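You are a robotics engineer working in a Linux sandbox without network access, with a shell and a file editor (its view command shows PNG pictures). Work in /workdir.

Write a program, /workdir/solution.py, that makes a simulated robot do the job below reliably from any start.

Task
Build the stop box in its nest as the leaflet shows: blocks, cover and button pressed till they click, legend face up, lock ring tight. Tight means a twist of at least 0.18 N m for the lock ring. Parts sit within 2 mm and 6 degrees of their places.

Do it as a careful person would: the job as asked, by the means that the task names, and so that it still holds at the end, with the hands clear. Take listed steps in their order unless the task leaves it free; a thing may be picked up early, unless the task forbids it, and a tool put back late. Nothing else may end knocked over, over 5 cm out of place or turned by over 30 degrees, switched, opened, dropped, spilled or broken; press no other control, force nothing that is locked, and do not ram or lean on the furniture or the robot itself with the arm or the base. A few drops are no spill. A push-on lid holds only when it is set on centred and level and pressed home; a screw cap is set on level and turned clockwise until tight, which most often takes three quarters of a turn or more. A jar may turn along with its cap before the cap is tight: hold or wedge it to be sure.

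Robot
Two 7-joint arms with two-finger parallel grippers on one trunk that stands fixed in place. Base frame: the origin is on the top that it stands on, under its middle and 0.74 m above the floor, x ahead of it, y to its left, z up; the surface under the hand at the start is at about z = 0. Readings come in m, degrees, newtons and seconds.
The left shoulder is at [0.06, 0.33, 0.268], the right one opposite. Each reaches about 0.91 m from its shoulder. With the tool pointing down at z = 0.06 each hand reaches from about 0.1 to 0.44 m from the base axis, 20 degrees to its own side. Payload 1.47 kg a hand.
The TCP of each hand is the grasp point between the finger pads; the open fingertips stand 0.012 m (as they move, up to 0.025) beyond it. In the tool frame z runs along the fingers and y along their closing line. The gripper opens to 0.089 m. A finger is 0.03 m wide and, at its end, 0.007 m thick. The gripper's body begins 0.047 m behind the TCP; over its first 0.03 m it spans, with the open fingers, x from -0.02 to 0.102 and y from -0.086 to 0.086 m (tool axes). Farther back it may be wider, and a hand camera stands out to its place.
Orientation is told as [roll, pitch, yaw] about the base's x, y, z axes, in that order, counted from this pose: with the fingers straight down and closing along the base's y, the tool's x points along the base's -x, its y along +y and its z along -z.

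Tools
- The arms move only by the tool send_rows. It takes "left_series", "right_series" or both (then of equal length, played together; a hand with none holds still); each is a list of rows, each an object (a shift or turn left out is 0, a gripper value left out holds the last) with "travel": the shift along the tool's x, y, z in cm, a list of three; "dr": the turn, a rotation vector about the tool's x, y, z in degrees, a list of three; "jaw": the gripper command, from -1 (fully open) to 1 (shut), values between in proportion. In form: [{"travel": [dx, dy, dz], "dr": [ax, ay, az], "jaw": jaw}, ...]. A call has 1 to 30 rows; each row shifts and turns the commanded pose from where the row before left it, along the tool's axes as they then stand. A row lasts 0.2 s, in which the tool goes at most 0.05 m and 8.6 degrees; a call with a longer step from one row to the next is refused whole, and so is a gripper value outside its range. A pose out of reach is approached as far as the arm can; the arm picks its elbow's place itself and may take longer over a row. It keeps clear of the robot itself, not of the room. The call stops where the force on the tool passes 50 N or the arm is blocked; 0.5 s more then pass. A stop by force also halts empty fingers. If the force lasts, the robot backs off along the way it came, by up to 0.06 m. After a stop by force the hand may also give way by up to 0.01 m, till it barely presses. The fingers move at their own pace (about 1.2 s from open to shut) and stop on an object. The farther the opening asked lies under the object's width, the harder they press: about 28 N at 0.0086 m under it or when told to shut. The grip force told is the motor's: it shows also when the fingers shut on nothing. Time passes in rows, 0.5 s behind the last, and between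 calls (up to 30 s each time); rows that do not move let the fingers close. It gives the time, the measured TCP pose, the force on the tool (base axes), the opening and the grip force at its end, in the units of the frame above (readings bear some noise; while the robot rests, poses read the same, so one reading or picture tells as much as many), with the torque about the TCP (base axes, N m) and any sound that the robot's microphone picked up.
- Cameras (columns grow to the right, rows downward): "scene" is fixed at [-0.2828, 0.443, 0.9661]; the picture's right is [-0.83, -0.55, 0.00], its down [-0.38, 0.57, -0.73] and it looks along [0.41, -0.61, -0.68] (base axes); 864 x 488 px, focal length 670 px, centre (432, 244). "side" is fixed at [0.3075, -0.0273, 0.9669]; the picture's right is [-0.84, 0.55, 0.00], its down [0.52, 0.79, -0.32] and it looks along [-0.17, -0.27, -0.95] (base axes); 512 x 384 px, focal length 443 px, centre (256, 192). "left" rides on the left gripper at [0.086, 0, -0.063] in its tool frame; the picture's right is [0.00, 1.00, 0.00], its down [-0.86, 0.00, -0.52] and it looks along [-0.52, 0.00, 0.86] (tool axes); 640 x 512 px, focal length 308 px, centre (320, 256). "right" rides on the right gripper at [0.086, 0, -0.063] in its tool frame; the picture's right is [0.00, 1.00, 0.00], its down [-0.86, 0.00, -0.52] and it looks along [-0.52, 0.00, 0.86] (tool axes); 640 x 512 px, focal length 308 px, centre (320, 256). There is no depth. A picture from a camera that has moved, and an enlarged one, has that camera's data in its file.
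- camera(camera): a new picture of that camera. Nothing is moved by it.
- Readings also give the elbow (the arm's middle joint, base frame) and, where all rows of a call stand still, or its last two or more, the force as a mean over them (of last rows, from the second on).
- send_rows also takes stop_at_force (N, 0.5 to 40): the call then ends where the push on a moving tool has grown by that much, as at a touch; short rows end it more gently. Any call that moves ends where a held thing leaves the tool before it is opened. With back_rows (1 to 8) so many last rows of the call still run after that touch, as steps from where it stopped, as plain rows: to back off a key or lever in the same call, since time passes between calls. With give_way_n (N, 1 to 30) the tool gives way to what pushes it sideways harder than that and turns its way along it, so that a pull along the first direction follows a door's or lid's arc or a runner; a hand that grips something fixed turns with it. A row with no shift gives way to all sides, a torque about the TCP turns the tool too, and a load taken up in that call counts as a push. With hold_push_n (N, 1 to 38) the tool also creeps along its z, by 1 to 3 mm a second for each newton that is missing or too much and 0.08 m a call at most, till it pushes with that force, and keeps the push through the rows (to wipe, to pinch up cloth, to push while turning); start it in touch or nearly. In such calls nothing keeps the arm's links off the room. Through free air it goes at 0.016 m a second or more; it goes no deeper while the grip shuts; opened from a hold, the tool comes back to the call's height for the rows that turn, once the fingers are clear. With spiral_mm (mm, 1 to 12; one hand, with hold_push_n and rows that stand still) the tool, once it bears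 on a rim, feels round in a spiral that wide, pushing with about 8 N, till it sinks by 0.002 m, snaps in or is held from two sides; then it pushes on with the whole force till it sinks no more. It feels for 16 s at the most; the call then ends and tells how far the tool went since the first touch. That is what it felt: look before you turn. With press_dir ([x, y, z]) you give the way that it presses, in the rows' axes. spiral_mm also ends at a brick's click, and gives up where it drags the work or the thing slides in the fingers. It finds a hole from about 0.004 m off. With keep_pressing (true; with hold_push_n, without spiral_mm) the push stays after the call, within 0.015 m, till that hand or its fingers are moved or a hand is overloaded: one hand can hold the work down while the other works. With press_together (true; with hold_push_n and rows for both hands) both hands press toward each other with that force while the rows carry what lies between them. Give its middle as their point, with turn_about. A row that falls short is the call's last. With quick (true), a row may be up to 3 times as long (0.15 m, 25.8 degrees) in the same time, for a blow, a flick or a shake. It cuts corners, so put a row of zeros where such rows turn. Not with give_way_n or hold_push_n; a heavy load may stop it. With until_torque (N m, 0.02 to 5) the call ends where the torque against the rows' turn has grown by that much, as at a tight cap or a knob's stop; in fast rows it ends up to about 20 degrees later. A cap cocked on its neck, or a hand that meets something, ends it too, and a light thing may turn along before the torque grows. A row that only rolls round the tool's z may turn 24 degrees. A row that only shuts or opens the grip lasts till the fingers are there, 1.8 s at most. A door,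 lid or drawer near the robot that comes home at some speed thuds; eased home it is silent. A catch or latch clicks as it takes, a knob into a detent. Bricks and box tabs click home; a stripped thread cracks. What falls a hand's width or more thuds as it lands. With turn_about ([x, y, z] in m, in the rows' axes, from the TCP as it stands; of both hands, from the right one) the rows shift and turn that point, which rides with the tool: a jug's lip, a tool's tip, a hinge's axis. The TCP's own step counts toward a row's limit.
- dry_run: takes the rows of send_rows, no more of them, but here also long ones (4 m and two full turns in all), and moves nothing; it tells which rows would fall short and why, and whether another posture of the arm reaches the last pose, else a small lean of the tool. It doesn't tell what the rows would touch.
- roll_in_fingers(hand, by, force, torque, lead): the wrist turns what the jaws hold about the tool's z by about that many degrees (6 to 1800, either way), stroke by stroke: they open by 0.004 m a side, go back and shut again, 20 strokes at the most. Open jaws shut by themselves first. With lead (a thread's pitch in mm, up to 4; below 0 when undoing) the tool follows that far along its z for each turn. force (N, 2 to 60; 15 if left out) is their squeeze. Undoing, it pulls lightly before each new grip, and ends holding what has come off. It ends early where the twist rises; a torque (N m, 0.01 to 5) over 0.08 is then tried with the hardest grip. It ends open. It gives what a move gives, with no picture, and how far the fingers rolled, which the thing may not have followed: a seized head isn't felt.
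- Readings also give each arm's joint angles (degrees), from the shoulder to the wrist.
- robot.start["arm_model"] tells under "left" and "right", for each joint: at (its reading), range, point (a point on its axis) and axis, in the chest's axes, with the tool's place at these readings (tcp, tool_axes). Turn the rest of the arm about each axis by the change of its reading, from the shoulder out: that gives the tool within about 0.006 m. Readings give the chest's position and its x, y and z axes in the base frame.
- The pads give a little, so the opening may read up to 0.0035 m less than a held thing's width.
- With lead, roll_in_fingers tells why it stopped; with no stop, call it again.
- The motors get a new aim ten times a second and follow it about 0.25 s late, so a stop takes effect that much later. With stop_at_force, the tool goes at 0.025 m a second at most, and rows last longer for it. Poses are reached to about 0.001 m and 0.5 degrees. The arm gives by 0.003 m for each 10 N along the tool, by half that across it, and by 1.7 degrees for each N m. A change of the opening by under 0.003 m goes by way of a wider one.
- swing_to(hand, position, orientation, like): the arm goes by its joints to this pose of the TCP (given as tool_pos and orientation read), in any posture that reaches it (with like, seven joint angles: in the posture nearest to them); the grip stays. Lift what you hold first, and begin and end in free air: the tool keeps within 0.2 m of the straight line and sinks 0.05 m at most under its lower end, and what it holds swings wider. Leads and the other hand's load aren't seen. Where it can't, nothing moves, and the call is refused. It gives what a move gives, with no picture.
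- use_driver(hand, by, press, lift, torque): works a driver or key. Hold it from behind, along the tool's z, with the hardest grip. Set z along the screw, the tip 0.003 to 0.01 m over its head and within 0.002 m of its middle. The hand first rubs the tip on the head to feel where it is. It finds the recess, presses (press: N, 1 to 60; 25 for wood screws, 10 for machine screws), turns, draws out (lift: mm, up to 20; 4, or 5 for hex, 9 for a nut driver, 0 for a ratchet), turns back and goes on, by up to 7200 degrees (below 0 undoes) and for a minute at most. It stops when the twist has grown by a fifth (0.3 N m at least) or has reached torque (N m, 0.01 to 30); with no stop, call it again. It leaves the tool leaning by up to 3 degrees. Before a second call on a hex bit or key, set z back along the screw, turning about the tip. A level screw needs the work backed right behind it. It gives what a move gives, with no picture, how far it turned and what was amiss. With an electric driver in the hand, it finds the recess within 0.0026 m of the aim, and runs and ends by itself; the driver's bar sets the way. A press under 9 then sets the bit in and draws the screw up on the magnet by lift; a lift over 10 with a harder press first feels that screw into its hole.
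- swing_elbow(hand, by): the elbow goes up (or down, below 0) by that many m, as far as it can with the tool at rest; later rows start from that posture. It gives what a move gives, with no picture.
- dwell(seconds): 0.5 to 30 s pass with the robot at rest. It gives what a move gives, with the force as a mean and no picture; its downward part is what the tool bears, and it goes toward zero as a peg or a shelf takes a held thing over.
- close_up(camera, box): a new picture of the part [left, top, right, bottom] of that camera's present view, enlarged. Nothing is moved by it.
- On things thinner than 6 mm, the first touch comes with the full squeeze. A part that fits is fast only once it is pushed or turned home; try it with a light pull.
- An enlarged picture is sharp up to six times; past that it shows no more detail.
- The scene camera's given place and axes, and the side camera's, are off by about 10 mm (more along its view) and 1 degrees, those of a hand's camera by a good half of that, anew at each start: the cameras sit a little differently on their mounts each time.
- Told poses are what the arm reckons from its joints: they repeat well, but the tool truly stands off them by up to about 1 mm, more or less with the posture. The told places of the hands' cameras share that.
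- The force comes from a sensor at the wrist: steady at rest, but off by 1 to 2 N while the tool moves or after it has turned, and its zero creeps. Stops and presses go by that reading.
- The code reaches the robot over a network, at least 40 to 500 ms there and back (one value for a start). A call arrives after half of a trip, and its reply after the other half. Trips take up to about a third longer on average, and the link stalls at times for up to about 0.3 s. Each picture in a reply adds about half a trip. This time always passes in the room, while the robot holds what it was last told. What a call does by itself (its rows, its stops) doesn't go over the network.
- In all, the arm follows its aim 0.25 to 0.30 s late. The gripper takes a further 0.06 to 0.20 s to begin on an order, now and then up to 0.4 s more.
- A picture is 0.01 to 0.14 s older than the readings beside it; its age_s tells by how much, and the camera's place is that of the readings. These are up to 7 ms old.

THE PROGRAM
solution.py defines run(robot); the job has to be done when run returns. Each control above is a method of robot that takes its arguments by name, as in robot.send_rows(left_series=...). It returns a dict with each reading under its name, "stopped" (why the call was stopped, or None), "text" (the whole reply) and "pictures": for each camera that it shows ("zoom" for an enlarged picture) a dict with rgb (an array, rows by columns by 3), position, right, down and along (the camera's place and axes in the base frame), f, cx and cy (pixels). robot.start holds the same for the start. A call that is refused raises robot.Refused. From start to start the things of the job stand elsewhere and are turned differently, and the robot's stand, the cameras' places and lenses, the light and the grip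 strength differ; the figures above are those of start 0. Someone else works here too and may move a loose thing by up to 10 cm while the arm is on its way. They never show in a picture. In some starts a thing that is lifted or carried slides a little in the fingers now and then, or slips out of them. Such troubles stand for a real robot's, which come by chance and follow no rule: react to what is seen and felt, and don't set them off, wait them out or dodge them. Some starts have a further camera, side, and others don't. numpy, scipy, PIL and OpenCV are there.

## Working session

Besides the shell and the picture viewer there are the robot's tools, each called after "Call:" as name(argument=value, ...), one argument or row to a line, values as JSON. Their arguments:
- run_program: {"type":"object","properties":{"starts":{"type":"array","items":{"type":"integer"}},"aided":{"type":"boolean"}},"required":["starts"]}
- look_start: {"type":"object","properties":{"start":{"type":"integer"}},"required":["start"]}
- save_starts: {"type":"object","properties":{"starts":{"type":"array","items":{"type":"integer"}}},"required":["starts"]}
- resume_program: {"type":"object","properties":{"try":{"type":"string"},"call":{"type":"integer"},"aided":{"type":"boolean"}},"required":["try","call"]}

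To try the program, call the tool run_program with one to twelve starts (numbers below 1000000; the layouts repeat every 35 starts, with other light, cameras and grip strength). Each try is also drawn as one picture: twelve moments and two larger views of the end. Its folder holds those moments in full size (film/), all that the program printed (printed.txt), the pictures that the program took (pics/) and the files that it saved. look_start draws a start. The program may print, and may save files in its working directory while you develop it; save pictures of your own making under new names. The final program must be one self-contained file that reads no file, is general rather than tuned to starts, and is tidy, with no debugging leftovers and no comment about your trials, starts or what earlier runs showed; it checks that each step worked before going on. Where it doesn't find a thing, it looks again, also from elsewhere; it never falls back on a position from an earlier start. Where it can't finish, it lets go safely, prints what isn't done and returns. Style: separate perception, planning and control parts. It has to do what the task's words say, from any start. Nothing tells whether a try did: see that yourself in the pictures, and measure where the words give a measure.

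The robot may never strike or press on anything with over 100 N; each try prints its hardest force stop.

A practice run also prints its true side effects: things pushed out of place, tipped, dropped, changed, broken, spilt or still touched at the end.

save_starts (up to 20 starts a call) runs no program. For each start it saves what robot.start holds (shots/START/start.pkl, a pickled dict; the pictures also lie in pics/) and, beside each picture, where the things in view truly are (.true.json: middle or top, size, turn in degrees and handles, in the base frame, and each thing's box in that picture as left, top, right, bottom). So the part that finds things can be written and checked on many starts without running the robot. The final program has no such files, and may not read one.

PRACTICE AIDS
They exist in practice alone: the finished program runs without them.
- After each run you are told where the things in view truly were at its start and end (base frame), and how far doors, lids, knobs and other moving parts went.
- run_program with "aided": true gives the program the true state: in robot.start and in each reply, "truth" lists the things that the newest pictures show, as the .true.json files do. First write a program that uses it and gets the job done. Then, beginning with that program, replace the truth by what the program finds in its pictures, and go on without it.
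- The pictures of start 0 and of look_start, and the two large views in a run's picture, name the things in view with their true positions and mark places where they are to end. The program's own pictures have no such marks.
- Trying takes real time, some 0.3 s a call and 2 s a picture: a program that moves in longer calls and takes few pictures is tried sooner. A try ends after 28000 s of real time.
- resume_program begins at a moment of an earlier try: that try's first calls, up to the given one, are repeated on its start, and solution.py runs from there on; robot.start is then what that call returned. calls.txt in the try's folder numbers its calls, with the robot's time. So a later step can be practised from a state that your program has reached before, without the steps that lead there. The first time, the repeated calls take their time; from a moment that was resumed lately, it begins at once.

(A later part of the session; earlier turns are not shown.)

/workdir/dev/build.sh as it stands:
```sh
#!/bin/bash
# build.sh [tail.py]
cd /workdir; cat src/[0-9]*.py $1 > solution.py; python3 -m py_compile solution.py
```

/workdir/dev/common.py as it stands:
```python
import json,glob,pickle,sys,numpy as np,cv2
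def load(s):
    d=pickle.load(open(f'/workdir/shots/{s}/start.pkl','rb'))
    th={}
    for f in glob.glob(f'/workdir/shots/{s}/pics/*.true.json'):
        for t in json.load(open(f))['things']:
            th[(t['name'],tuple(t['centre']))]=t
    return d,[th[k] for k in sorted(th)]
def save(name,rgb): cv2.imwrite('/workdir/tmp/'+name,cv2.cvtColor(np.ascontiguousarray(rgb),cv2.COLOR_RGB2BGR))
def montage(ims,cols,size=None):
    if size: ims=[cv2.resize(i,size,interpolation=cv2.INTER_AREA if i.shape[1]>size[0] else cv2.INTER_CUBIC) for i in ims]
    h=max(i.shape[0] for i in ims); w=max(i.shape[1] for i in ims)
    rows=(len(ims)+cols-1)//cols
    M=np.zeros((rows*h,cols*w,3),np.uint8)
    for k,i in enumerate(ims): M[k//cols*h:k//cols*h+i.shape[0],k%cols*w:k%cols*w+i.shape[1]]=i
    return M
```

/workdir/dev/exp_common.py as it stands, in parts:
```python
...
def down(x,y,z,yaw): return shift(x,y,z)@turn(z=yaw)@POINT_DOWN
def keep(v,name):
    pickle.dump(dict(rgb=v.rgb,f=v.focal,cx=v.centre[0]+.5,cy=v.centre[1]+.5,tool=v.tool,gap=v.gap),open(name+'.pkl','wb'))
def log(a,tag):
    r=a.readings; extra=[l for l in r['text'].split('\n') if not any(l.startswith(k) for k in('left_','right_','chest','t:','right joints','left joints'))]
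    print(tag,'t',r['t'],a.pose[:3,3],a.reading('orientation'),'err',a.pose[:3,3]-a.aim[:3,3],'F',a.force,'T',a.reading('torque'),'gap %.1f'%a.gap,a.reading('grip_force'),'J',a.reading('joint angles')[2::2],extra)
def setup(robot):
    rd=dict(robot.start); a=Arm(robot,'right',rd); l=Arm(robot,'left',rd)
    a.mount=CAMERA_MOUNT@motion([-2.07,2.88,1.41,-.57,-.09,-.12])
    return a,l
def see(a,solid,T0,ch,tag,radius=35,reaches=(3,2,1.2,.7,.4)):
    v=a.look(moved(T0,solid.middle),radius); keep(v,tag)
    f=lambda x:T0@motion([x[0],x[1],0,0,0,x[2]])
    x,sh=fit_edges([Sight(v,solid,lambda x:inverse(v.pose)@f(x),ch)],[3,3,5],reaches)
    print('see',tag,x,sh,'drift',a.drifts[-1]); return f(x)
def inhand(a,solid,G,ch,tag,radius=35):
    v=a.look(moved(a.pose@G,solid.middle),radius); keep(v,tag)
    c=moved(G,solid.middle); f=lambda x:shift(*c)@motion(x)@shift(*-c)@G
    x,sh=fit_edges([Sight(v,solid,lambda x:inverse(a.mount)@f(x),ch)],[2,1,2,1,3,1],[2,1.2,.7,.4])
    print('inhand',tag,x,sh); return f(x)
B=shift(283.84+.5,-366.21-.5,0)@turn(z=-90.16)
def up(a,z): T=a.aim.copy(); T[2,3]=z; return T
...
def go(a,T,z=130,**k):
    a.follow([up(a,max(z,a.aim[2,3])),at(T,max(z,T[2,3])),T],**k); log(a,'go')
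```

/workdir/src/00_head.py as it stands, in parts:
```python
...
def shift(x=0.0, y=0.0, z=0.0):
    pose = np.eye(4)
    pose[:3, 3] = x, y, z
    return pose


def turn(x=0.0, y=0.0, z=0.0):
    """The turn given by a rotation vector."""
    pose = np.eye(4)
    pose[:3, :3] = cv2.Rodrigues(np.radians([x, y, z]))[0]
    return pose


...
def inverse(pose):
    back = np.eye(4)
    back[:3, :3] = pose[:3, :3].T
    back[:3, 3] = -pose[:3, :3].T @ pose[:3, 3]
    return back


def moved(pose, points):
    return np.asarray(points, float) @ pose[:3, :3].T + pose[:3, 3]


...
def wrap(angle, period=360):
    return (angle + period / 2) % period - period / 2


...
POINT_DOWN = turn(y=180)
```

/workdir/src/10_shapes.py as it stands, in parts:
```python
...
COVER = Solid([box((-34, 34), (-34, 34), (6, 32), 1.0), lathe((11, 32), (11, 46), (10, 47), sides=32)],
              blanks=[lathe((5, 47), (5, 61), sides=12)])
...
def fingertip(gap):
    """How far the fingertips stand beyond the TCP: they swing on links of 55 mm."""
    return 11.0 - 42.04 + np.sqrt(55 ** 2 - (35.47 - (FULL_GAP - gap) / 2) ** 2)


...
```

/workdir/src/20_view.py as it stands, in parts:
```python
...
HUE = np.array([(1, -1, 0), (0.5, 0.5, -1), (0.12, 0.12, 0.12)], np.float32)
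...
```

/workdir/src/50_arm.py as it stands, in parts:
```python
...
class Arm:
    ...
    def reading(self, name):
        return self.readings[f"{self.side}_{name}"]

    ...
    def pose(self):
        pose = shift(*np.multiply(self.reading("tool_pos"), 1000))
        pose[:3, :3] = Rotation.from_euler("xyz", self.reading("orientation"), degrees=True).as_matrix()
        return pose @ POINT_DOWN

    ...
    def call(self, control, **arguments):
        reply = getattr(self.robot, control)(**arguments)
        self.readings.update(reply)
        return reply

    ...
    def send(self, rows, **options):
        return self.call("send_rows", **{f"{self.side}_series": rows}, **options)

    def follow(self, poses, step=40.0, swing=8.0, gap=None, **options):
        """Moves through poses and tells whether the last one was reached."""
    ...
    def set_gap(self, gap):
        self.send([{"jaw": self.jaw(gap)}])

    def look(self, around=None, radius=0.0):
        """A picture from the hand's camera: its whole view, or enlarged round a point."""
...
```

View /workdir/tmp/o.png

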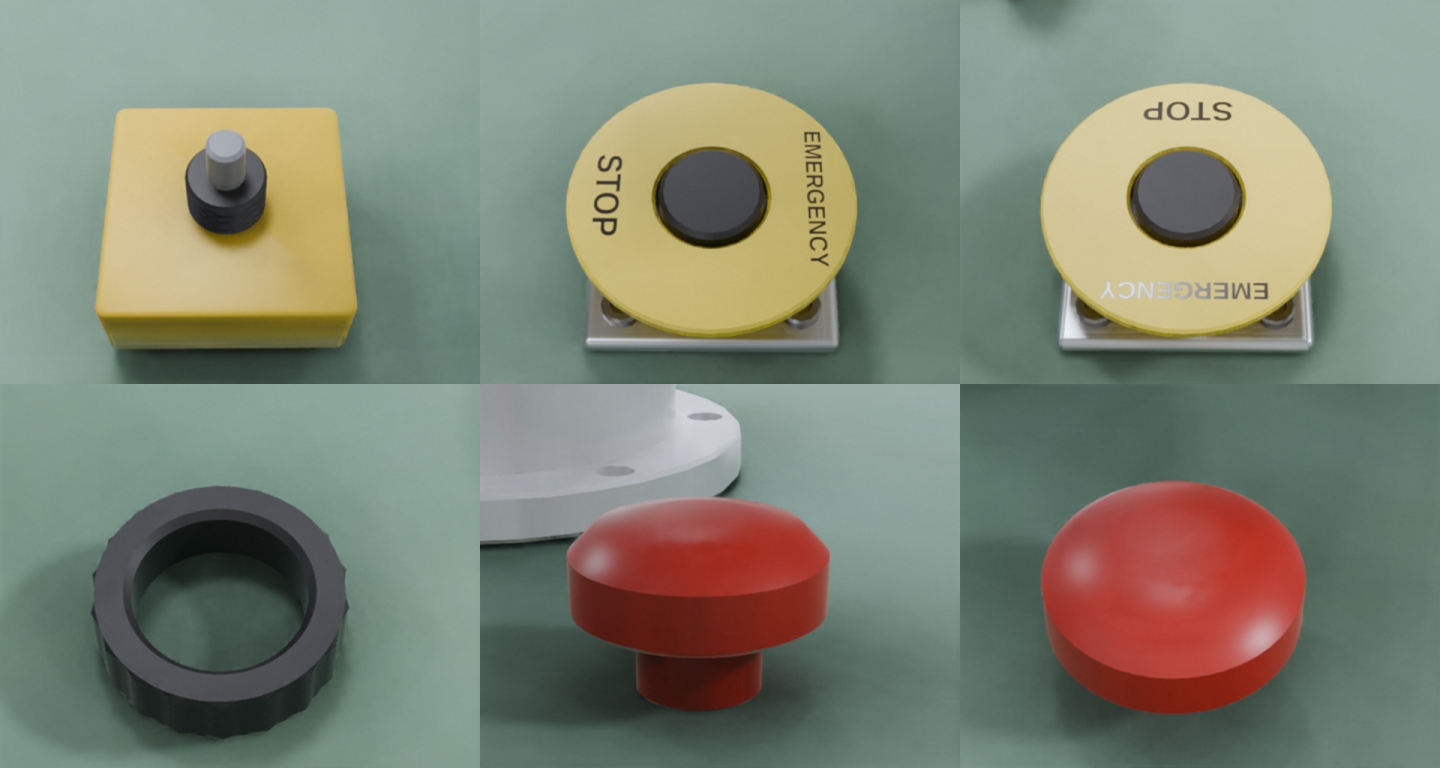

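```bash
cd /workdir/dev; cat > e2.py <<'E'
def resumed(robot):
    if 'pictures' not in robot.start or 'right' not in robot.start['pictures']:
        robot.start['pictures']={**robot.camera(camera='right')['pictures'],**robot.camera(camera='left')['pictures']}
def truth(r):
    for t in r.get('truth',[]):
        if 'leaflet' not in t['name']: print('   ',t['name'],t['centre'],t['yaw'],t['tilt'],t['foot_top_z'])
def run(robot):
    print(list(robot.start)); resumed(robot)
    a,l=setup(robot)
    go(a,down(284,-366,130,90),130,gap=60)
    truth(a.call('camera',camera='right'))
    base=B@shift(-1.05,-.97)
    for name,pocket,off in [('red2',16.2,7),('green',0,0),('red1',-16.2,-7)]:
        T=base@shift(pocket+off,0,49+fingertip(14))@turn(z=180)@POINT_DOWN
        go(a,shift(z=12)@T,100,gap=14)
        print('goal',T[:3,3])
        a.follow([shift(z=-2)@T],step=2,stop_at_force=3); log(a,'touch')
        for f in (6,10,15,20,30):
            r=a.send([{}]*4,hold_push_n=f); a.aim=a.pose; log(a,'push%d'%f)
            if 'snap' in r['text']: break
        a.send([{}]*2); log(a,'rest')
        a.follow([shift(z=30)@a.aim],step=15); log(a,'lift')
    go(a,down(284,-366,130,90),130,gap=60)
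    truth(a.call('camera',camera='right'))
    # cover
    T=shift(198,-572,0)@turn(z=65-90)
    g=shift(0,0,14+fingertip(68))@POINT_DOWN
    go(a,shift(z=75)@T@g,160,gap=88.7)
    r=a.call('camera',camera='right'); truth(r)
    for t in r['truth']:
        if 'cover' in t['name']: T=shift(t['centre'][0]*1000,t['centre'][1]*1000)@turn(z=wrap(t['yaw'],90))
    go(a,shift(z=75)@T@g,100,gap=88.7)
    T=see(a,COVER,T,HUE,'cover',55)
    a.follow([shift(z=50)@T@g,T@g],step=10); log(a,'at')
    a.set_gap(0); log(a,'shut')
    G=inverse(a.pose)@T
    a.follow([shift(z=80)@a.aim],step=15); log(a,'lift')
    G=inhand(a,COVER,G,HUE,'cover_held',55)
    print(G)
    go(a,down(300,-250,250,0),250)
    a.follow([shift(300,-150,280)@turn(x=80)@POINT_DOWN]); log(a,'tilt')
    l.follow([shift(250,60,330)@turn(x=-70)@POINT_DOWN]); log(l,'left')
    keep(l.look(),'under_full')
    keep(l.look(moved(a.pose@G,(0,0,10)),60),'under')
    l.follow([down(400,250,340,0)])
    a.follow([down(300,-250,250,0)]); log(a,'back')
E
cat exp_common.py e2.py > /tmp/t.py; ./build.sh /tmp/t.py
```

```text
(no output)
```

Call:
resume_program(
  try="006_start0",
  call=69,
  aided=true,
)

```text
start 0: the program ran to its end; ended at 155 s after 53 calls; force stops 0; side effects: none; picture: runs/007_start0/film.png
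truly, at the start (base frame, m): cable gland middle [0.176, -0.045, 0.01], turned -157.0 degrees; legend plate middle [0.308, -0.06, 0.018], turned -90.0 degrees; stop box cover middle [0.198, -0.572, 0.031], turned 65.0 degrees; lock ring middle [0.346, -0.152, 0.005], turned 32.0 degrees; mushroom button middle [0.166, -0.233, 0.014], turned 140.0 degrees; red contact block middle [0.219, -0.1, 0.022], turned 74.0 degrees; green contact block middle [0.384, -0.247, 0.022], turned 71.0 degrees; red contact block middle [0.422, -0.38, 0.022], turned -62.0 degrees; leaflet middle [0.571, -0.2, 0.133], turned -89.0 degrees; stop box base middle [0.283, -0.365, 0.021], turned -90.0 degrees; worn brake disc middle [0.233, 0.09, 0.008], turned -80.0 degrees; leaflet middle [0.572, 0.295, 0.133], turned -90.0 degrees
truly, at the end (base frame, m): cable gland middle [0.284, -0.41, 0.025], turned -89.0 degrees; legend plate middle [0.308, -0.06, 0.018], turned -90.0 degrees; stop box cover middle [0.198, -0.572, 0.031], turned 65.0 degrees; lock ring middle [0.346, -0.152, 0.005], turned 32.0 degrees; mushroom button middle [0.166, -0.233, 0.014], turned 140.0 degrees; red contact block middle [0.283, -0.381, 0.033], turned 91.0 degrees; green contact block middle [0.283, -0.365, 0.032], turned 91.0 degrees; red contact block middle [0.283, -0.349, 0.033], turned -89.0 degrees; stop box base middle [0.283, -0.365, 0.021], turned -89.0 degrees; joint cover middle [0.273, 0.225, 0.083], turned -90.0 degrees; leaflet middle [0.572, 0.295, 0.133], turned -90.0 degrees; worn brake disc middle [0.233, 0.09, 0.008], turned -80.0 degrees; leaflet middle [0.571, -0.2, 0.133], turned -89.0 degrees
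.006, 0.036]
    joint cover [0.273, 0.225, 0.083] -90.0 0 [0.044, 0.122]
    worn brake disc [0.233, 0.09, 0.008] -80.0 0 [0.0, 0.016]
    safety goggles [0.468, -0.88, 0.257] -80.0 1 [0.219, 0.296]
go t 141.8 [ 212.6 -415.9  106.2] [-0.2, -0.1, -20.1] err [0. 0. 0.] F [ 0.5  1.6 -0.4] T [-0.24, 0.06, 0.0] gap 88.4 0.1 J [-59.8, -60.8, -139.3] ["right hand out of reach, approached as far as the arm can: row 6 (row 6: the arm would meet the robot's body; short by 0.035 m and 1.0 degrees)"]
see cover [0. 0. 0.] [0.0] drift [-0.6   0.25 -0.34]
at t 144.3 [ 212.7 -415.9  106.4] [-0.1, 0.0, -20.3] err [0. 0. 0.] F [0.9 1.6 0. ] T [-0.24, 0.13, 0.0] gap 88.4 0.0 J [-59.8, -60.7, -139.2] ["right hand out of reach, approached as far as the arm can: row 1 (row 1: the arm would meet the robot's body; short by 0.01 m and 0.0 degrees)"]
shut t 146.2 [ 213.2 -415.7  106.5] [-0.1, -0.1, -20.3] err [0.5 0.2 0.1] F [ 0.6  1.6 -0.1] T [-0.24, 0.09, 0.01] gap 0.0 22.4 J [-59.8, -60.7, -139.0] []
lift t 147.6 [ 212.8 -415.1  149.8] [-0.1, -0.1, -20.4] err [0. 0. 0.] F [ 0.9  1.8 -0.3] T [-0.26, 0.12, 0.0] gap 0.0 22.7 J [-48.3, -50.1, -136.3] ["right hand out of reach, approached as far as the arm can: row 4 (row 4: the arm would meet the robot's body; short by 0.01 m and 0.0 degrees)"]
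inhand cover_held [0. 0. 0. 0. 0. 0.] [0.0]
[[ -0.94   0.35  -0.   166.38]
 [  0.35   0.94  -0.   621.84]
 [  0.    -0.    -1.   105.12]
 [  0.     0.     0.     1.  ]]
go t 148.5 [ 212.8 -415.1  149.6] [-0.1, 0.0, -20.3] err [0. 0. 0.] F [ 0.9  1.6 -0.3] T [-0.24, 0.13, 0.0] gap 0.0 22.7 J [-48.4, -50.1, -136.3] ["right hand out of reach, approached as far as the arm can: row 1 (row 1: the arm would meet the robot's body; short by 0.033 m and 0.0 degrees)"]
tilt t 149.3 [ 212.8 -415.1  149.6] [-0.1, 0.0, -20.3] err [0. 0. 0.] F [ 1.   1.7 -0.2] T [-0.25, 0.14, 0.0] gap 0.0 22.6 J [-48.4, -50.1, -136.3] ["right hand out of reach, approached as far as the arm can: row 1 (row 1: the arm would meet the robot's body; short by 0.028 m and 7.0 degrees)"]
left t 151.7 [250.2  59.9 330. ] [-70.0, 0.0, 0.1] err [ 0.2 -0.1  0. ] F [ 1.3 -0.1 -0.2] T [-0.02, 0.07, -0.18] gap 88.7 0.0 J [-32.9, 35.0, -164.6] []
back t 155.1 [ 212.7 -415.1  149.6] [-0.1, -0.1, -20.3] err [0. 0. 0.] F [ 0.6  1.6 -0.1] T [-0.24, 0.09, 0.0] gap 0.0 22.5 J [-48.4, -50.1, -136.4] ["right hand out of reach, approached as far as the arm can: row 1 (row 1: the arm would meet the robot's body; short by 0.035 m and 3.0 degrees)"]
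```

```bash
cd /workdir; cat runs/007_start0/printed.txt | cut -c1-300 | head -90; cat dev/kin.py
```

```text
['stopped', 'text', 't', 'left_tool_pos', 'left_orientation', 'left_contact_force', 'left_torque', 'left_finger_gap', 'left_grip_force', 'left_joint angles', 'left_elbow', 'right_tool_pos', 'right_orientation', 'right_contact_force', 'right_torque', 'right_finger_gap', 'right_grip_force', 'right_joi
go t 99.3 [ 284.7 -377.2  130. ] [0.3, 0.0, 47.4] err [0. 0. 0.] F [-0.7 -2.4  0. ] T [0.35, -0.1, -0.02] gap 60.5 0.1 J [-60.0, -69.5, -175.3] ['right hand out of reach, approached as far as the arm can: row 19 (row 19: joint 2, 7 at its end (1 is at the shoulder); short by 0.001 m and 4.0 degrees)
    cable gland [0.284, -0.41, 0.025] -89.0 2 [0.014, 0.036]
    legend plate [0.308, -0.06, 0.018] -90.0 0 [0.016, 0.019]
    stop box cover [0.198, -0.572, 0.031] 65.0 0 [0.0, 0.061]
    lock ring [0.346, -0.152, 0.005] 32.0 0 [0.0, 0.01]
    mushroom button [0.166, -0.233, 0.014] 140.0 0 [0.0, 0.028]
    red contact block [0.283, -0.381, 0.033] 91.0 0 [0.011, 0.055]
    green contact block [0.283, -0.365, 0.032] 91.0 0 [0.01, 0.054]
    red contact block [0.283, -0.349, 0.033] -89.0 0 [0.011, 0.055]
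    stop box base [0.283, -0.365, 0.021] -89.0 0 [0.006, 0.036]
    joint cover [0.273, 0.225, 0.083] -90.0 0 [0.044, 0.122]
    worn brake disc [0.233, 0.09, 0.008] -80.0 0 [0.0, 0.016]
go t 101.2 [ 284.6 -377.4  130. ] [0.3, 0.2, 47.8] err [0. 0. 0.] F [-0.7 -2.4  0.1] T [0.36, -0.1, -0.01] gap 14.4 0.1 J [-60.0, -69.4, -175.7] ['right hand out of reach, approached as far as the arm can: row 2 (row 2: joint 2, 7 at its end (1 is at the shoulder); short by 0.006 m and 7.0 degrees)'
goal [ 283.31 -388.86   72.93]
touch t 108.5 [ 285.1 -349.3  125.3] [1.0, 5.8, 60.6] err [0. 0. 0.] F [ 0.  -0.2  0. ] T [0.03, 0.0, 0.0] gap 14.4 0.0 J [-60.2, -69.5, -175.4] []
push6 t 109.7 [ 284.6 -347.8  120.1] [1.3, 6.3, 60.6] err [0. 0. 0.] F [ 0.2 -0.3  0.2] T [0.06, 0.02, 0.0] gap 14.4 0.0 J [-61.6, -70.3, -175.3] ['right hand out of reach, approached as far as the arm can: row 3 (row 3: joint 2, 7 at its end (1 is at the shoulder); short by 0.0 m and 0.0 degrees)']
push10 t 110.5 [ 284.2 -346.9  118.7] [1.3, 6.3, 60.7] err [0. 0. 0.] F [ 0.1 -0.1  0.1] T [0.01, 0.01, -0.01] gap 14.4 0.1 J [-61.9, -70.5, -175.2] ['right hand out of reach, approached as far as the arm can: row 1 (row 1: joint 2, 7 at its end (1 is at the shoulder); short by 0.0 m and 0.0 degrees
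push15 t 111.3 [ 284.1 -345.4  116.5] [1.3, 6.3, 60.7] err [0. 0. 0.] F [0.1 0.2 0.2] T [-0.02, 0.02, 0.01] gap 14.4 0.0 J [-62.5, -71.0, -175.1] ['right hand out of reach, approached as far as the arm can: row 1 (row 1: joint 2, 7 at its end (1 is at the shoulder); short by 0.0 m and 0.0 degrees)']
push20 t 112.1 [ 283.7 -344.9  114.5] [1.3, 6.3, 60.6] err [0. 0. 0.] F [0.3 0.  0. ] T [0.0, 0.04, 0.0] gap 14.4 0.1 J [-63.0, -71.4, -175.1] ['right hand out of reach, approached as far as the arm can: row 1 (row 1: joint 2, 7 at its end (1 is at the shoulder); short by 0.0 m and 0.0 degrees)']
push30 t 112.9 [ 283.3 -344.   112.6] [1.3, 6.3, 60.6] err [0. 0. 0.] F [ 0.3 -0.1  0.2] T [0.02, 0.05, -0.01] gap 14.4 0.1 J [-63.5, -71.8, -175.1] ['right hand out of reach, approached as far as the arm can: row 1 (row 1: joint 2, 7 at its end (1 is at the shoulder); short by 0.0 m and 0.0 degrees
rest t 114.0 [ 283.2 -344.   112.6] [1.3, 6.3, 60.7] err [-0.1  0.   0. ] F [ 0.5 -0.2  0.2] T [0.03, 0.08, -0.01] gap 14.4 0.0 J [-63.4, -71.7, -175.1] []
lift t 115.2 [ 283.2 -344.1  142.1] [1.0, 6.1, 60.9] err [-0.1 -0.1 -0.5] F [ 0.3 -0.1 -0.2] T [0.03, 0.04, -0.01] gap 14.4 0.0 J [-57.3, -64.6, -174.8] []
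go t 116.2 [ 283.5 -346.1  139. ] [1.0, 5.6, 63.1] err [0. 0. 0.] F [ 0.3 -0.2  0.2] T [0.05, 0.03, -0.01] gap 14.4 0.0 J [-56.5, -66.4, -175.2] ['right hand out of reach, approached as far as the arm can: row 2 (row 2: joint 2, 7 at its end (1 is at the shoulder); short by 0.009 m and 5.0 degrees)'
goal [ 283.37 -365.66   72.93]
touch t 118.2 [ 283.  -343.7  137.7] [1.3, 6.1, 64.1] err [0. 0. 0.] F [ 0.   0.  -0.3] T [-0.01, 0.01, 0.0] gap 14.4 0.1 J [-56.9, -66.4, -175.5] ['right hand out of reach, approached as far as the arm can: row 2 (row 2: joint 2, 7 at its end (1 is at the shoulder); short by 0.004 m and 1.0 degrees
push6 t 119.4 [ 282.4 -343.   133.2] [1.3, 6.1, 64.1] err [0. 0. 0.] F [-0.2  0.1  0.2] T [-0.02, -0.03, 0.01] gap 14.4 0.1 J [-57.9, -67.3, -175.7] ['right hand out of reach, approached as far as the arm can: row 3 (row 3: joint 2, 7 at its end (1 is at the shoulder); short by 0.0 m and 0.0 degrees
push10 t 120.2 [ 281.8 -341.8  131.1] [1.3, 6.1, 64.1] err [0. 0. 0.] F [ 0.   0.  -0.1] T [0.01, 0.01, 0.01] gap 14.4 0.1 J [-58.4, -67.6, -175.6] ['right hand out of reach, approached as far as the arm can: row 1 (row 1: joint 2, 7 at its end (1 is at the shoulder); short by 0.0 m and 0.0 degrees)
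push15 t 121.0 [ 281.7 -340.5  130. ] [1.3, 6.1, 64.1] err [0. 0. 0.] F [-0.1 -0.4 -0.2] T [0.07, -0.01, 0.0] gap 14.4 0.2 J [-58.7, -67.8, -175.4] ['right hand out of reach, approached as far as the arm can: row 1 (row 1: joint 2, 7 at its end (1 is at the shoulder); short by 0.0 m and 0.0 degrees)
push20 t 121.7 [ 281.9 -339.   127.6] [1.3, 6.1, 64.1] err [0. 0. 0.] F [-0.6 -0.2 -0.4] T [0.04, -0.09, 0.0] gap 14.4 0.0 J [-59.3, -68.3, -175.3] ['right hand out of reach, approached as far as the arm can: row 1 (row 1: joint 2, 7 at its end (1 is at the shoulder); short by 0.0 m and 0.0 degrees)
push30 t 122.5 [ 281.3 -338.1  125.7] [1.3, 6.1, 64.1] err [0. 0. 0.] F [-0.2 -0.1 -0.2] T [0.01, -0.03, 0.01] gap 14.4 0.1 J [-59.7, -68.7, -175.3] ['right hand out of reach, approached as far as the arm can: row 1 (row 1: joint 2, 7 at its end (1 is at the shoulder); short by 0.0 m and 0.0 degrees
rest t 123.7 [ 281.3 -338.1  125.7] [1.3, 6.1, 64.1] err [0. 0. 0.] F [-0.2 -0.1 -0.2] T [0.01, -0.03, 0.02] gap 14.4 0.1 J [-59.7, -68.7, -175.3] []
lift t 124.6 [ 281.8 -339.6  155.7] [1.2, 6.1, 64.1] err [ 0.5 -1.5  0. ] F [ 0.1 -0.2 -0.4] T [0.02, 0.0, -0.01] gap 14.4 0.1 J [-54.0, -61.9, -174.7] []
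go t 125.6 [ 281.8 -339.4  149.9] [1.2, 5.4, 66.8] err [0. 0. 0.] F [ 0.1 -0.2 -0.1] T [0.03, 0.0, 0.01] gap 14.4 0.0 J [-53.5, -63.9, -175.5] ['right hand out of reach, approached as far as the arm can: row 2 (row 2: joint 2, 7 at its end (1 is at the shoulder); short by 0.009 m and 4.0 degrees)']
goal [ 283.44 -342.46   72.93]
touch t 127.6 [ 281.2 -337.   147.8] [1.2, 5.5, 67.3] err [0. 0. 0.] F [0.1 0.2 0.1] T [-0.01, 0.02, -0.01] gap 14.4 0.1 J [-54.0, -64.2, -175.6] ['right hand out of reach, approached as far as the arm can: row 2 (row 2: joint 2, 7 at its end (1 is at the shoulder); short by 0.004 m and 1.0 degrees)
push6 t 128.8 [ 280.7 -335.7  144.2] [1.5, 5.9, 67.3] err [0. 0. 0.] F [0.2 0.1 0.2] T [0.0, 0.03, -0.01] gap 14.4 0.1 J [-55.0, -64.7, -175.4] ['right hand out of reach, approached as far as the arm can: row 3 (row 3: joint 2, 7 at its end (1 is at the shoulder); short by 0.0 m and 0.0 degrees)']
push10 t 129.6 [ 280.3 -334.6  142.8] [1.4, 5.9, 67.3] err [0. 0. 0.] F [0.  0.2 0.3] T [-0.01, 0.0, 0.0] gap 14.4 0.1 J [-55.3, -65.0, -175.2] ['right hand out of reach, approached as far as the arm can: row 1 (row 1: joint 2, 7 at its end (1 is at the shoulder); short by 0.0 m and 0.0 degrees)']
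push15 t 130.4 [ 280.5 -333.3  140.8] [1.5, 5.9, 67.3] err [0. 0. 0.] F [ 0.3 -0.1  0.3] T [0.03, 0.03, -0.02] gap 14.4 0.1 J [-55.8, -65.4, -175.1] ['right hand out of reach, approached as far as the arm can: row 1 (row 1: joint 2, 7 at its end (1 is at the shoulder); short by 0.0 m and 0.0 degrees
push20 t 131.2 [ 279.8 -332.4  139.7] [1.5, 5.9, 67.3] err [0. 0. 0.] F [-0.1  0.3  0.3] T [-0.02, -0.02, 0.0] gap 14.4 0.0 J [-56.0, -65.5, -175.0] ['right hand out of reach, approached as far as the arm can: row 1 (row 1: joint 2, 7 at its end (1 is at the shoulder); short by 0.0 m and 0.0 degrees
push30 t 131.9 [ 279.3 -331.6  137.7] [1.5, 5.9, 67.3] err [0. 0. 0.] F [-0.1  0.2  0.1] T [-0.02, -0.02, 0.0] gap 14.4 0.0 J [-56.5, -65.9, -175.0] ['right hand out of reach, approached as far as the arm can: row 1 (row 1: joint 2, 7 at its end (1 is at the shoulder); short by 0.0 m and 0.0 degrees
rest t 133.1 [ 279.3 -331.5  137.8] [1.5, 5.9, 67.3] err [0.  0.1 0.1] F [-0.1 -0.1  0. ] T [0.01, -0.01, 0.0] gap 14.4 0.1 J [-56.5, -65.9, -175.0] []
lift t 134.1 [ 280.  -332.5  166.9] [1.3, 5.8, 67.3] err [ 0.7 -0.9 -0.8] F [ 0.1 -0.2  0.1] T [0.05, 0.02, -0.02] gap 14.4 0.0 J [-51.2, -59.6, -174.7] []
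go t 135.9 [ 279.7 -335.8  163.6] [1.1, 5.1, 69.9] err [0. 0. 0.] F [0.4 0.3 0.2] T [-0.02, 0.05, -0.01] gap 60.5 0.0 J [-49.9, -61.2, -175.4] ['right hand out of reach, approached as far as the arm can: row 2 (row 2: joint 2, 7 at its end (1 is at the shoulder); short by 0.012 m and 5.0 degrees)']
    cable gland [0.284, -0.41, 0.025] -89.0 2 [0.014, 0.036]
    legend plate [0.308, -0.06, 0.018] -90.0 0 [0.016, 0.019]
    stop box cover [0.198, -0.572, 0.031] 65.0 0 [0.0, 0.061]
    lock ring [0.346, -0.152, 0.005] 32.0 0 [0.0, 0.01]
    mushroom button [0.166, -0.233, 0.014] 140.0 0 [0.0, 0.028]
    red contact block [0.283, -0.381, 0.033] 91.0 0 [0.011, 0.055]
    green contact block [0.283, -0.365, 0.032] 91.0 0 [0.01, 0.054]
    red contact block [0.283, -0.349, 0.033] -89.0 0 [0.011, 0.055]
    stop box base [0.283, -0.365, 0.021] -89.0 0 [0.006, 0.036]
    joint cover [0.273, 0.225, 0.083] -90.0 0 [0.044, 0.122]
    worn brake disc [0.233, 0.09, 0.008] -80.0 0 [0.0, 0.016]
go t 139.9 [ 197.5 -572.2  107.1] [-0.1, 0.1, -25.0] err [-0.5  -0.2   0.21] F [ 0.6  1.4 -0.5] T [-0.22, 0.08, 0.0] gap 88.4 0.0 J [-70.1, -75.2, -157.9] []
    cable gland [0.284, -0.41, 0.025] -89.0 2 [0.014, 0.036]
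    legend plate [0.308, -0.06, 0.018] -90.0 0 [0.016, 0.019]
    stop box cover [0.198, -0.572, 0.031] 65.0 0 [0.0, 0.061]
    lock ring [0.346, -0.152, 0.005] 32.0 0 [0.0, 0.01]
    mushroom button [0.166, -0.233, 0.014] 140.0 0 [0.0, 0.028]
    red contact block [0.283, -0.381, 0.033] 91.0 0 [0.011, 0.055]
    green contact block [0.283, -0.365, 0.032] 91.0 0 [0.01, 0.054]
    red contact block [0.283, -0.349, 0.033] -89.0 0 [0.011, 0.055]
    stop box base [0.283, -0.365, 0.021] -89.0 0 [0.006, 0.036]
    joint cover [0.273, 0.225, 0.083] -90.0 0 [0.044, 0.122]
    worn brake disc [0.233, 0.09, 0.008] -80.0 0 [0.0, 0.016]
    safety goggles [0.468, -0.88, 0.257] -80.0 1 [0.219, 0.296]
go t 141.8 [ 212.6 -415.9  106.2] [-0.2, -0.1, -20.1] err [0. 0. 0.] F [ 0.5  1.6 -0.4] T [-0.24, 0.06, 0.0] gap 88.4 0.1 J [-59.8, -60.8, -139.3] ["right hand out of reach, approached as far as the arm can: row 6 (row 6: the arm would meet the robot's body; short by 0.035 m and 1.0 degrees)"]
see cover [0. 0. 0.] [0.0] drift [-0.6   0.25 -0.34]
at t 144.3 [ 212.7 -415.9  106.4] [-0.1, 0.0, -20.3] err [0. 0. 0.] F [0.9 1.6 0. ] T [-0.24, 0.13, 0.0] gap 88.4 0.0 J [-59.8, -60.7, -139.2] ["right hand out of reach, approached as far as the arm can: row 1 (row 1: the arm would meet the robot's body; short by 0.01 m and 0.0 degrees)"]
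shut t 146.2 [ 213.2 -415.7  106.5] [-0.1, -0.1, -20.3] err [0.5 0.2 0.1] F [ 0.6  1.6 -0.1] T [-0.24, 0.09, 0.01] gap 0.0 22.4 J [-59.8, -60.7, -139.0] []
lift t 147.6 [ 212.8 -415.1  149.8] [-0.1, -0.1, -20.4] err [0. 0. 0.] F [ 0.9  1.8 -0.3] T [-0.26, 0.12, 0.0] gap 0.0 22.7 J [-48.3, -50.1, -136.3] ["right hand out of reach, approached as far as the arm can: row 4 (row 4: the arm would meet the robot's body; short by 0.01 m and 0.0 degrees)"]
inhand cover_held [0. 0. 0. 0. 0. 0.] [0.0]
[[ -0.94   0.35  -0.   166.38]
 [  0.35   0.94  -0.   621.84]
 [  0.    -0.    -1.   105.12]
 [  0.     0.     0.     1.  ]]
go t 148.5 [ 212.8 -415.1  149.6] [-0.1, 0.0, -20.3] err [0. 0. 0.] F [ 0.9  1.6 -0.3] T [-0.24, 0.13, 0.0] gap 0.0 22.7 J [-48.4, -50.1, -136.3] ["right hand out of reach, approached as far as the arm can: row 1 (row 1: the arm would meet the robot's body; short by 0.033 m and 0.0 degrees)"]
tilt t 149.3 [ 212.8 -415.1  149.6] [-0.1, 0.0, -20.3] err [0. 0. 0.] F [ 1.   1.7 -0.2] T [-0.25, 0.14, 0.0] gap 0.0 22.6 J [-48.4, -50.1, -136.3] ["right hand out of reach, approached as far as the arm can: row 1 (row 1: the arm would meet the robot's body; short by 0.028 m and 7.0 degrees)"]
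left t 151.7 [250.2  59.9 330. ] [-70.0, 0.0, 0.1] err [ 0.2 -0.1  0. ] F [ 1.3 -0.1 -0.2] T [-0.02, 0.07, -0.18] gap 88.7 0.0 J [-32.9, 35.0, -164.6] []
back t 155.1 [ 212.7 -415.1  149.6] [-0.1, -0.1, -20.3] err [0. 0. 0.] F [ 0.6  1.6 -0.1] T [-0.24, 0.09, 0.0] gap 0.0 22.5 J [-48.4, -50.1, -136.4] ["right hand out of reach, approached as far as the arm can: row 1 (row 1: the arm would meet the robot's body; short by 0.035 m and 3.0 degrees)"]
import numpy as np
from scipy.spatial.transform import Rotation as Rot
class Kin:
    def __init__(s,start,h):
        m=start['arm_model'][h]; s.at=np.array(m['at']); s.range=np.array(m['range'])
        c=np.array(start['chest position']); s.pt=np.array(m['point'])+c; s.ax=np.array(m['axis']); s.ax/=np.linalg.norm(s.ax,axis=1)[:,None]
        s.tcp=np.array(m['tcp'])+c; s.R=np.array(m['tool_axes']).T
    def fk(s,q):
        R=np.eye(3);t=np.zeros(3);P=[];A=[]
        for i in range(7):
            P.append(R@s.pt[i]+t);A.append(R@s.ax[i])
            Ri=Rot.from_rotvec(s.ax[i]*np.radians(q[i]-s.at[i])).as_matrix()
            t=t+R@(s.pt[i]-Ri@s.pt[i]);R=R@Ri
        return R@s.tcp+t,R@s.R,np.array(P),np.array(A)
```

```bash
cd /workdir/dev; python3 - <<'E'
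from common import *
np.set_printoptions(precision=4,suppress=True,linewidth=170)
d,th=load(0)
print(list(d))
for h in('right','left'):
    m=d['arm_model'][h]
    for k,v in m.items(): print(h,k,np.array(v))
print(d['text'])
for s in range(0,35,3):
    d,th=load(s); print(s,d['right_joint angles'],d['right_tool_pos'],d['right_orientation'],d['left_joint angles'],d['left_tool_pos'],d['chest position'])
E
```

```text
['stopped', 'text', 't', 'left_tool_pos', 'left_orientation', 'left_contact_force', 'left_torque', 'left_finger_gap', 'left_grip_force', 'left_joint angles', 'left_elbow', 'right_tool_pos', 'right_orientation', 'right_contact_force', 'right_torque', 'right_finger_gap', 'right_grip_force', 'right_joint angles', 'right_elbow', 'chest position', 'chest axes', 'pictures', 'arm_model']
right at [-50.42 -35.66  20.01 129.44  11.4   84.57 145.04]
right range [[-175.  175.]
 [-116.  118.]
 [-175.  175.]
 [  -3.  181.]
 [-175.  175.]
 [ -95.  178.]
 [-175.  175.]]
right point [[ 0.06   -0.33    0.    ]
 [ 0.06   -0.33    0.    ]
 [-0.0488 -0.1984  0.2381]
 [-0.0094 -0.2178  0.2669]
 [ 0.2845 -0.4049  0.3106]
 [ 0.2845 -0.4049  0.3106]
 [ 0.3467 -0.4488  0.2137]]
right axis [[ 0.      0.      1.    ]
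 [ 0.7707  0.6372  0.    ]
 [-0.3714  0.4493  0.8125]
 [ 0.547   0.813  -0.1995]
 [ 0.8153 -0.5715 -0.0931]
 [ 0.5738  0.819  -0.0027]
 [-0.0004 -0.003  -1.    ]]
right slides [False False False False False False False]
right tcp [ 0.3467 -0.4492  0.0639]
right tool_axes [[-1.      0.0008  0.0004]
 [ 0.0008  1.     -0.003 ]
 [-0.0004 -0.003  -1.    ]]
left at [  39.41   15.27    4.22   98.13   -1.2    66.64 -135.99]
left range [[-175.  175.]
 [-116.  118.]
 [-175.  175.]
 [  -3.  181.]
 [-175.  175.]
 [ -95.  178.]
 [-175.  175.]]
left point [[ 0.06    0.33    0.    ]
 [ 0.06    0.33    0.    ]
 [ 0.1196  0.281   0.2827]
 [ 0.1562  0.246   0.2689]
 [ 0.4058  0.0075  0.2043]
 [ 0.4058  0.0075  0.2043]
 [ 0.4605 -0.0452  0.1073]]
left axis [[ 0.      0.     -1.    ]
 [ 0.6349  0.7726  0.    ]
 [-0.2035  0.1672 -0.9647]
 [ 0.688   0.7255 -0.0194]
 [-0.6609  0.6373  0.3964]
 [ 0.6941  0.7199 -0.0001]
 [ 0.0001  0.0001  1.    ]]
left slides [False False False False False False False]
left tcp [ 0.4605 -0.0452 -0.0425]
left tool_axes [[-1.     -0.001   0.0001]
 [-0.001   1.     -0.0001]
 [-0.0001 -0.0001 -1.    ]]
t: 0.0
left_tool_pos: [0.4604, -0.0454, 0.2254]
left_orientation: [0.0, 0.0, 0.1]
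left_contact_force: [0.0, 0.0, 0.0]
left_torque: [0.0, 0.0, 0.0]
left_finger_gap: 0.0887
left_grip_force: 0.1
left_joint angles: [39.4, 15.3, 4.2, 98.1, -1.2, 66.6, -136.0]
left_elbow: [0.156, 0.2462, 0.5371]
right_tool_pos: [0.3465, -0.4493, 0.3318]
right_orientation: [-0.2, 0.0, 0.0]
right_contact_force: [0.0, 0.0, 0.0]
right_torque: [0.0, 0.0, 0.0]
right_finger_gap: 0.0887
right_grip_force: 0.2
right_joint angles: [-50.4, -35.7, 20.0, 129.4, 11.4, 84.6, 145.0]
right_elbow: [-0.009, -0.2182, 0.535]
chest position: [-0.0001, 0.0001, 0.2681]
chest axes: [[1.0, 0.0, 0.0], [0.0, 1.0, 0.0], [0.0, 0.0, 1.0]]
0 [-50.4, -35.7, 20.0, 129.4, 11.4, 84.6, 145.0] [0.3465, -0.4493, 0.3318] [-0.2, 0.0, 0.0] [39.4, 15.3, 4.2, 98.1, -1.2, 66.6, -136.0] [0.4604, -0.0454, 0.2254] [-0.0001, 0.0001, 0.2681]
3 [73.4, -44.3, -41.2, 125.5, -27.4, 90.7, -139.0] [0.3813, -0.2618, 0.3314] [0.0, 0.1, 0.0] [48.8, -16.0, -10.9, 122.8, -3.1, 72.9, -140.8] [0.3802, 0.0942, 0.2902] [-0.0, -0.0, 0.268]
6 [-73.1, -14.7, 1.4, 124.8, 0.4, 69.9, 108.0] [0.1865, -0.71, 0.2732] [0.0, 0.0, 0.0] [43.8, 3.8, 5.1, 101.3, -0.4, 74.9, -131.0] [0.3886, -0.0448, 0.2963] [-0.0001, -0.0, 0.268]
9 [-67.7, -23.2, 35.6, 122.1, 13.7, 77.4, 142.7] [0.4099, -0.4921, 0.3063] [0.1, -0.1, -0.2] [29.8, 17.2, 10.9, 88.5, -3.4, 74.6, -138.8] [0.4974, -0.0233, 0.2695] [0.0001, 0.0, 0.2679]
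12 [-85.1, -14.9, -3.3, 124.1, -0.9, 70.8, 92.0] [0.0686, -0.7308, 0.2782] [0.0, 0.0, 0.0] [40.4, 18.7, 6.5, 89.6, -2.3, 71.8, -132.7] [0.4562, -0.0779, 0.2492] [-0.0001, -0.0001, 0.268]
15 [-47.6, -32.4, 25.7, 128.5, 13.6, 81.5, 152.5] [0.3841, -0.4091, 0.318] [0.0, 0.0, 0.0] [26.3, 6.3, 12.7, 97.3, -1.5, 76.5, -140.9] [0.4621, 0.0148, 0.3029] [-0.0001, 0.0, 0.2681]
18 [-62.6, -28.8, 32.2, 118.6, 14.9, 86.4, 145.4] [0.3969, -0.4502, 0.3533] [0.0, -0.1, 0.0] [38.8, 12.2, 3.2, 83.3, -0.7, 84.6, -138.0] [0.462, -0.0262, 0.3409] [-0.0001, 0.0001, 0.2681]
21 [-62.9, -22.7, 30.0, 120.7, 11.2, 79.5, 142.9] [0.4005, -0.4997, 0.3211] [-0.1, 0.1, 0.2] [20.3, 22.1, 20.4, 81.7, -7.7, 77.5, -139.1] [0.5293, -0.0133, 0.2754] [0.0, -0.0001, 0.268]
24 [-54.1, -37.0, 19.8, 126.3, 11.8, 89.1, 141.8] [0.3334, -0.4558, 0.3552] [0.0, 0.0, 0.0] [43.5, 2.7, 4.7, 100.9, -0.2, 76.3, -131.8] [0.3899, -0.037, 0.3057] [0.0, 0.0, 0.2679]
27 [-58.1, -27.2, 20.8, 124.7, 9.5, 81.1, 139.1] [0.3586, -0.5129, 0.3267] [0.0, 0.0, 0.0] [31.7, 12.7, 11.6, 81.6, -2.5, 86.1, -136.7] [0.462, -0.0262, 0.3492] [0.0, -0.0001, 0.268]
30 [-72.9, -20.4, 40.7, 116.5, 13.5, 79.7, 143.4] [0.4276, -0.496, 0.322] [0.2, 0.0, 0.1] [37.6, 15.7, 6.4, 97.7, -1.8, 66.8, -135.4] [0.4606, -0.0472, 0.2253] [-0.0001, 0.0001, 0.2679]
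33 [-69.0, -18.1, 42.0, 113.4, 12.1, 80.5, 149.5] [0.4488, -0.4696, 0.3296] [-0.1, 0.1, 0.0] [43.1, 2.8, 5.0, 105.1, -0.2, 72.1, -131.9] [0.3899, -0.036, 0.2799] [-0.0, 0.0002, 0.268]
```

View /workdir/runs/007_start0/film.png

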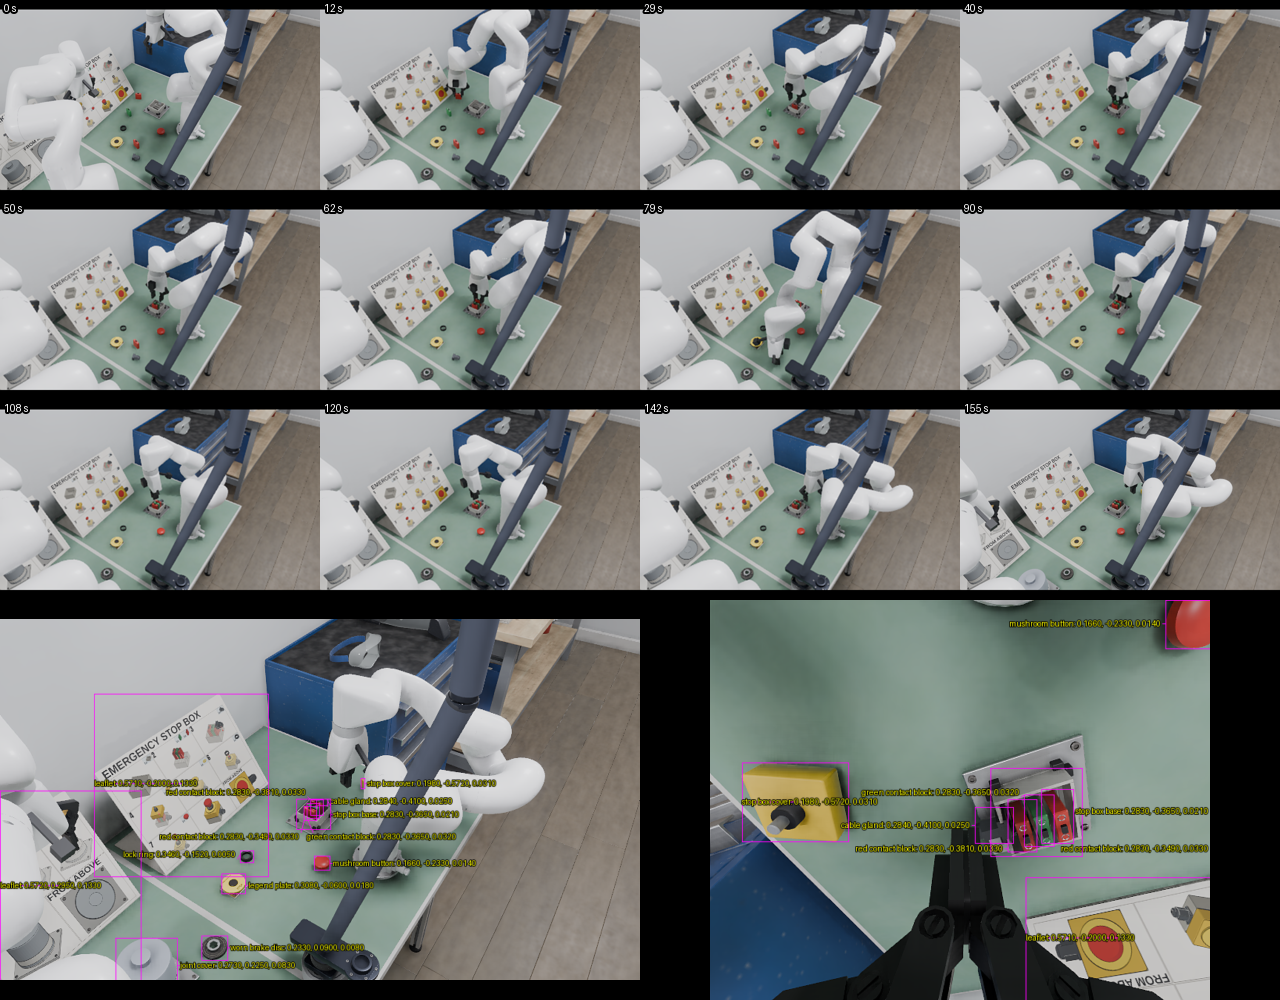

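```bash
cd /workdir/dev; cat >> exp_common.py <<'E'
del run
def resumed(robot):
    if 'pictures' not in robot.start or 'right' not in robot.start['pictures']:
        robot.start['pictures']={**robot.camera(camera='right')['pictures'],**robot.camera(camera='left')['pictures']}
def truth(r):
    for t in r.get('truth',[]):
        if not any(k in t['name'] for k in('leaflet','joint','brake','goggles')): print('   ',t['name'],t['centre'],t['yaw'],t['tilt'],t['foot_top_z'])
def swing(a,T,like=None):
    e=Rotation.from_matrix((T@POINT_DOWN)[:3,:3]).as_euler('xyz',degrees=True)
    k=dict(like=list(like)) if like is not None else {}
    r=a.call('swing_to',hand=a.side,position=(T[:3,3]/1000).tolist(),orientation=e.tolist(),**k); a.aim=T; return r
def dry(a,poses):
    rows=a.rows(poses,1e9,179)
    return a.robot.dry_run(**{a.side+'_series':rows})
E
sed -i '/^del run$/d' exp_common.py; sed -i "s/'J',a.reading('joint angles')\[2::2\]/'J',a.reading('joint angles')/" exp_common.py
cat > e3.py <<'E'
def run(robot):
    a,l=setup(robot)
    l.follow([up(l,340),down(400,250,340,0)])
    go(a,down(284,-366,200,90),250)
    r=a.call('swing_elbow',hand='right',by=.3); log(a,'elbow'); print(a.reading('elbow'))
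    swing(a,down(284,-366,200,90),[-9,-20,0,160,0,40,81]); log(a,'swing');print(a.reading('elbow'))
    a.follow([down(284,-366,200,180),down(284,-366,200,270)]); log(a,'turn');print(a.reading('elbow'))
    r=a.call('swing_elbow',hand='right',by=.3); log(a,'elbow'); print(a.reading('elbow'))
    a.follow([down(284,-366,200,180),down(284,-366,200,90)]); log(a,'turn');print(a.reading('elbow'))
    swing(a,down(284,-366,200,270),[-9,-20,0,160,0,40,-99]); log(a,'swing');print(a.reading('elbow'))
    a.send([{}]*5); log(a,'wait')
    swing(a,down(284,-330,200,180),[0,-20,0,160,0,40,0]); log(a,'swing');print(a.reading('elbow'))
    a.follow([down(284,-330,130,180)]); log(a,'down')
    r=dry(a,[down(260,-330,40,180)]); print(r)
    for rad in (200,180,160,140,120,104):
      for z in (25,50):
        for yaw in (180,100):
          for tilt in (0,15,30,45):
            T=shift(60+rad,-330,z)@turn(y=tilt)@turn(z=yaw)@POINT_DOWN
            r=dry(a,[shift(60+rad+20,-330,z+80)@turn(y=tilt)@turn(z=yaw)@POINT_DOWN,T])
            print(rad,z,yaw,tilt,r['text'])
            if 'every row' in r['text']: break
E
cat exp_common.py e3.py > /tmp/t.py; ./build.sh /tmp/t.py
```

```text
(no output)
```

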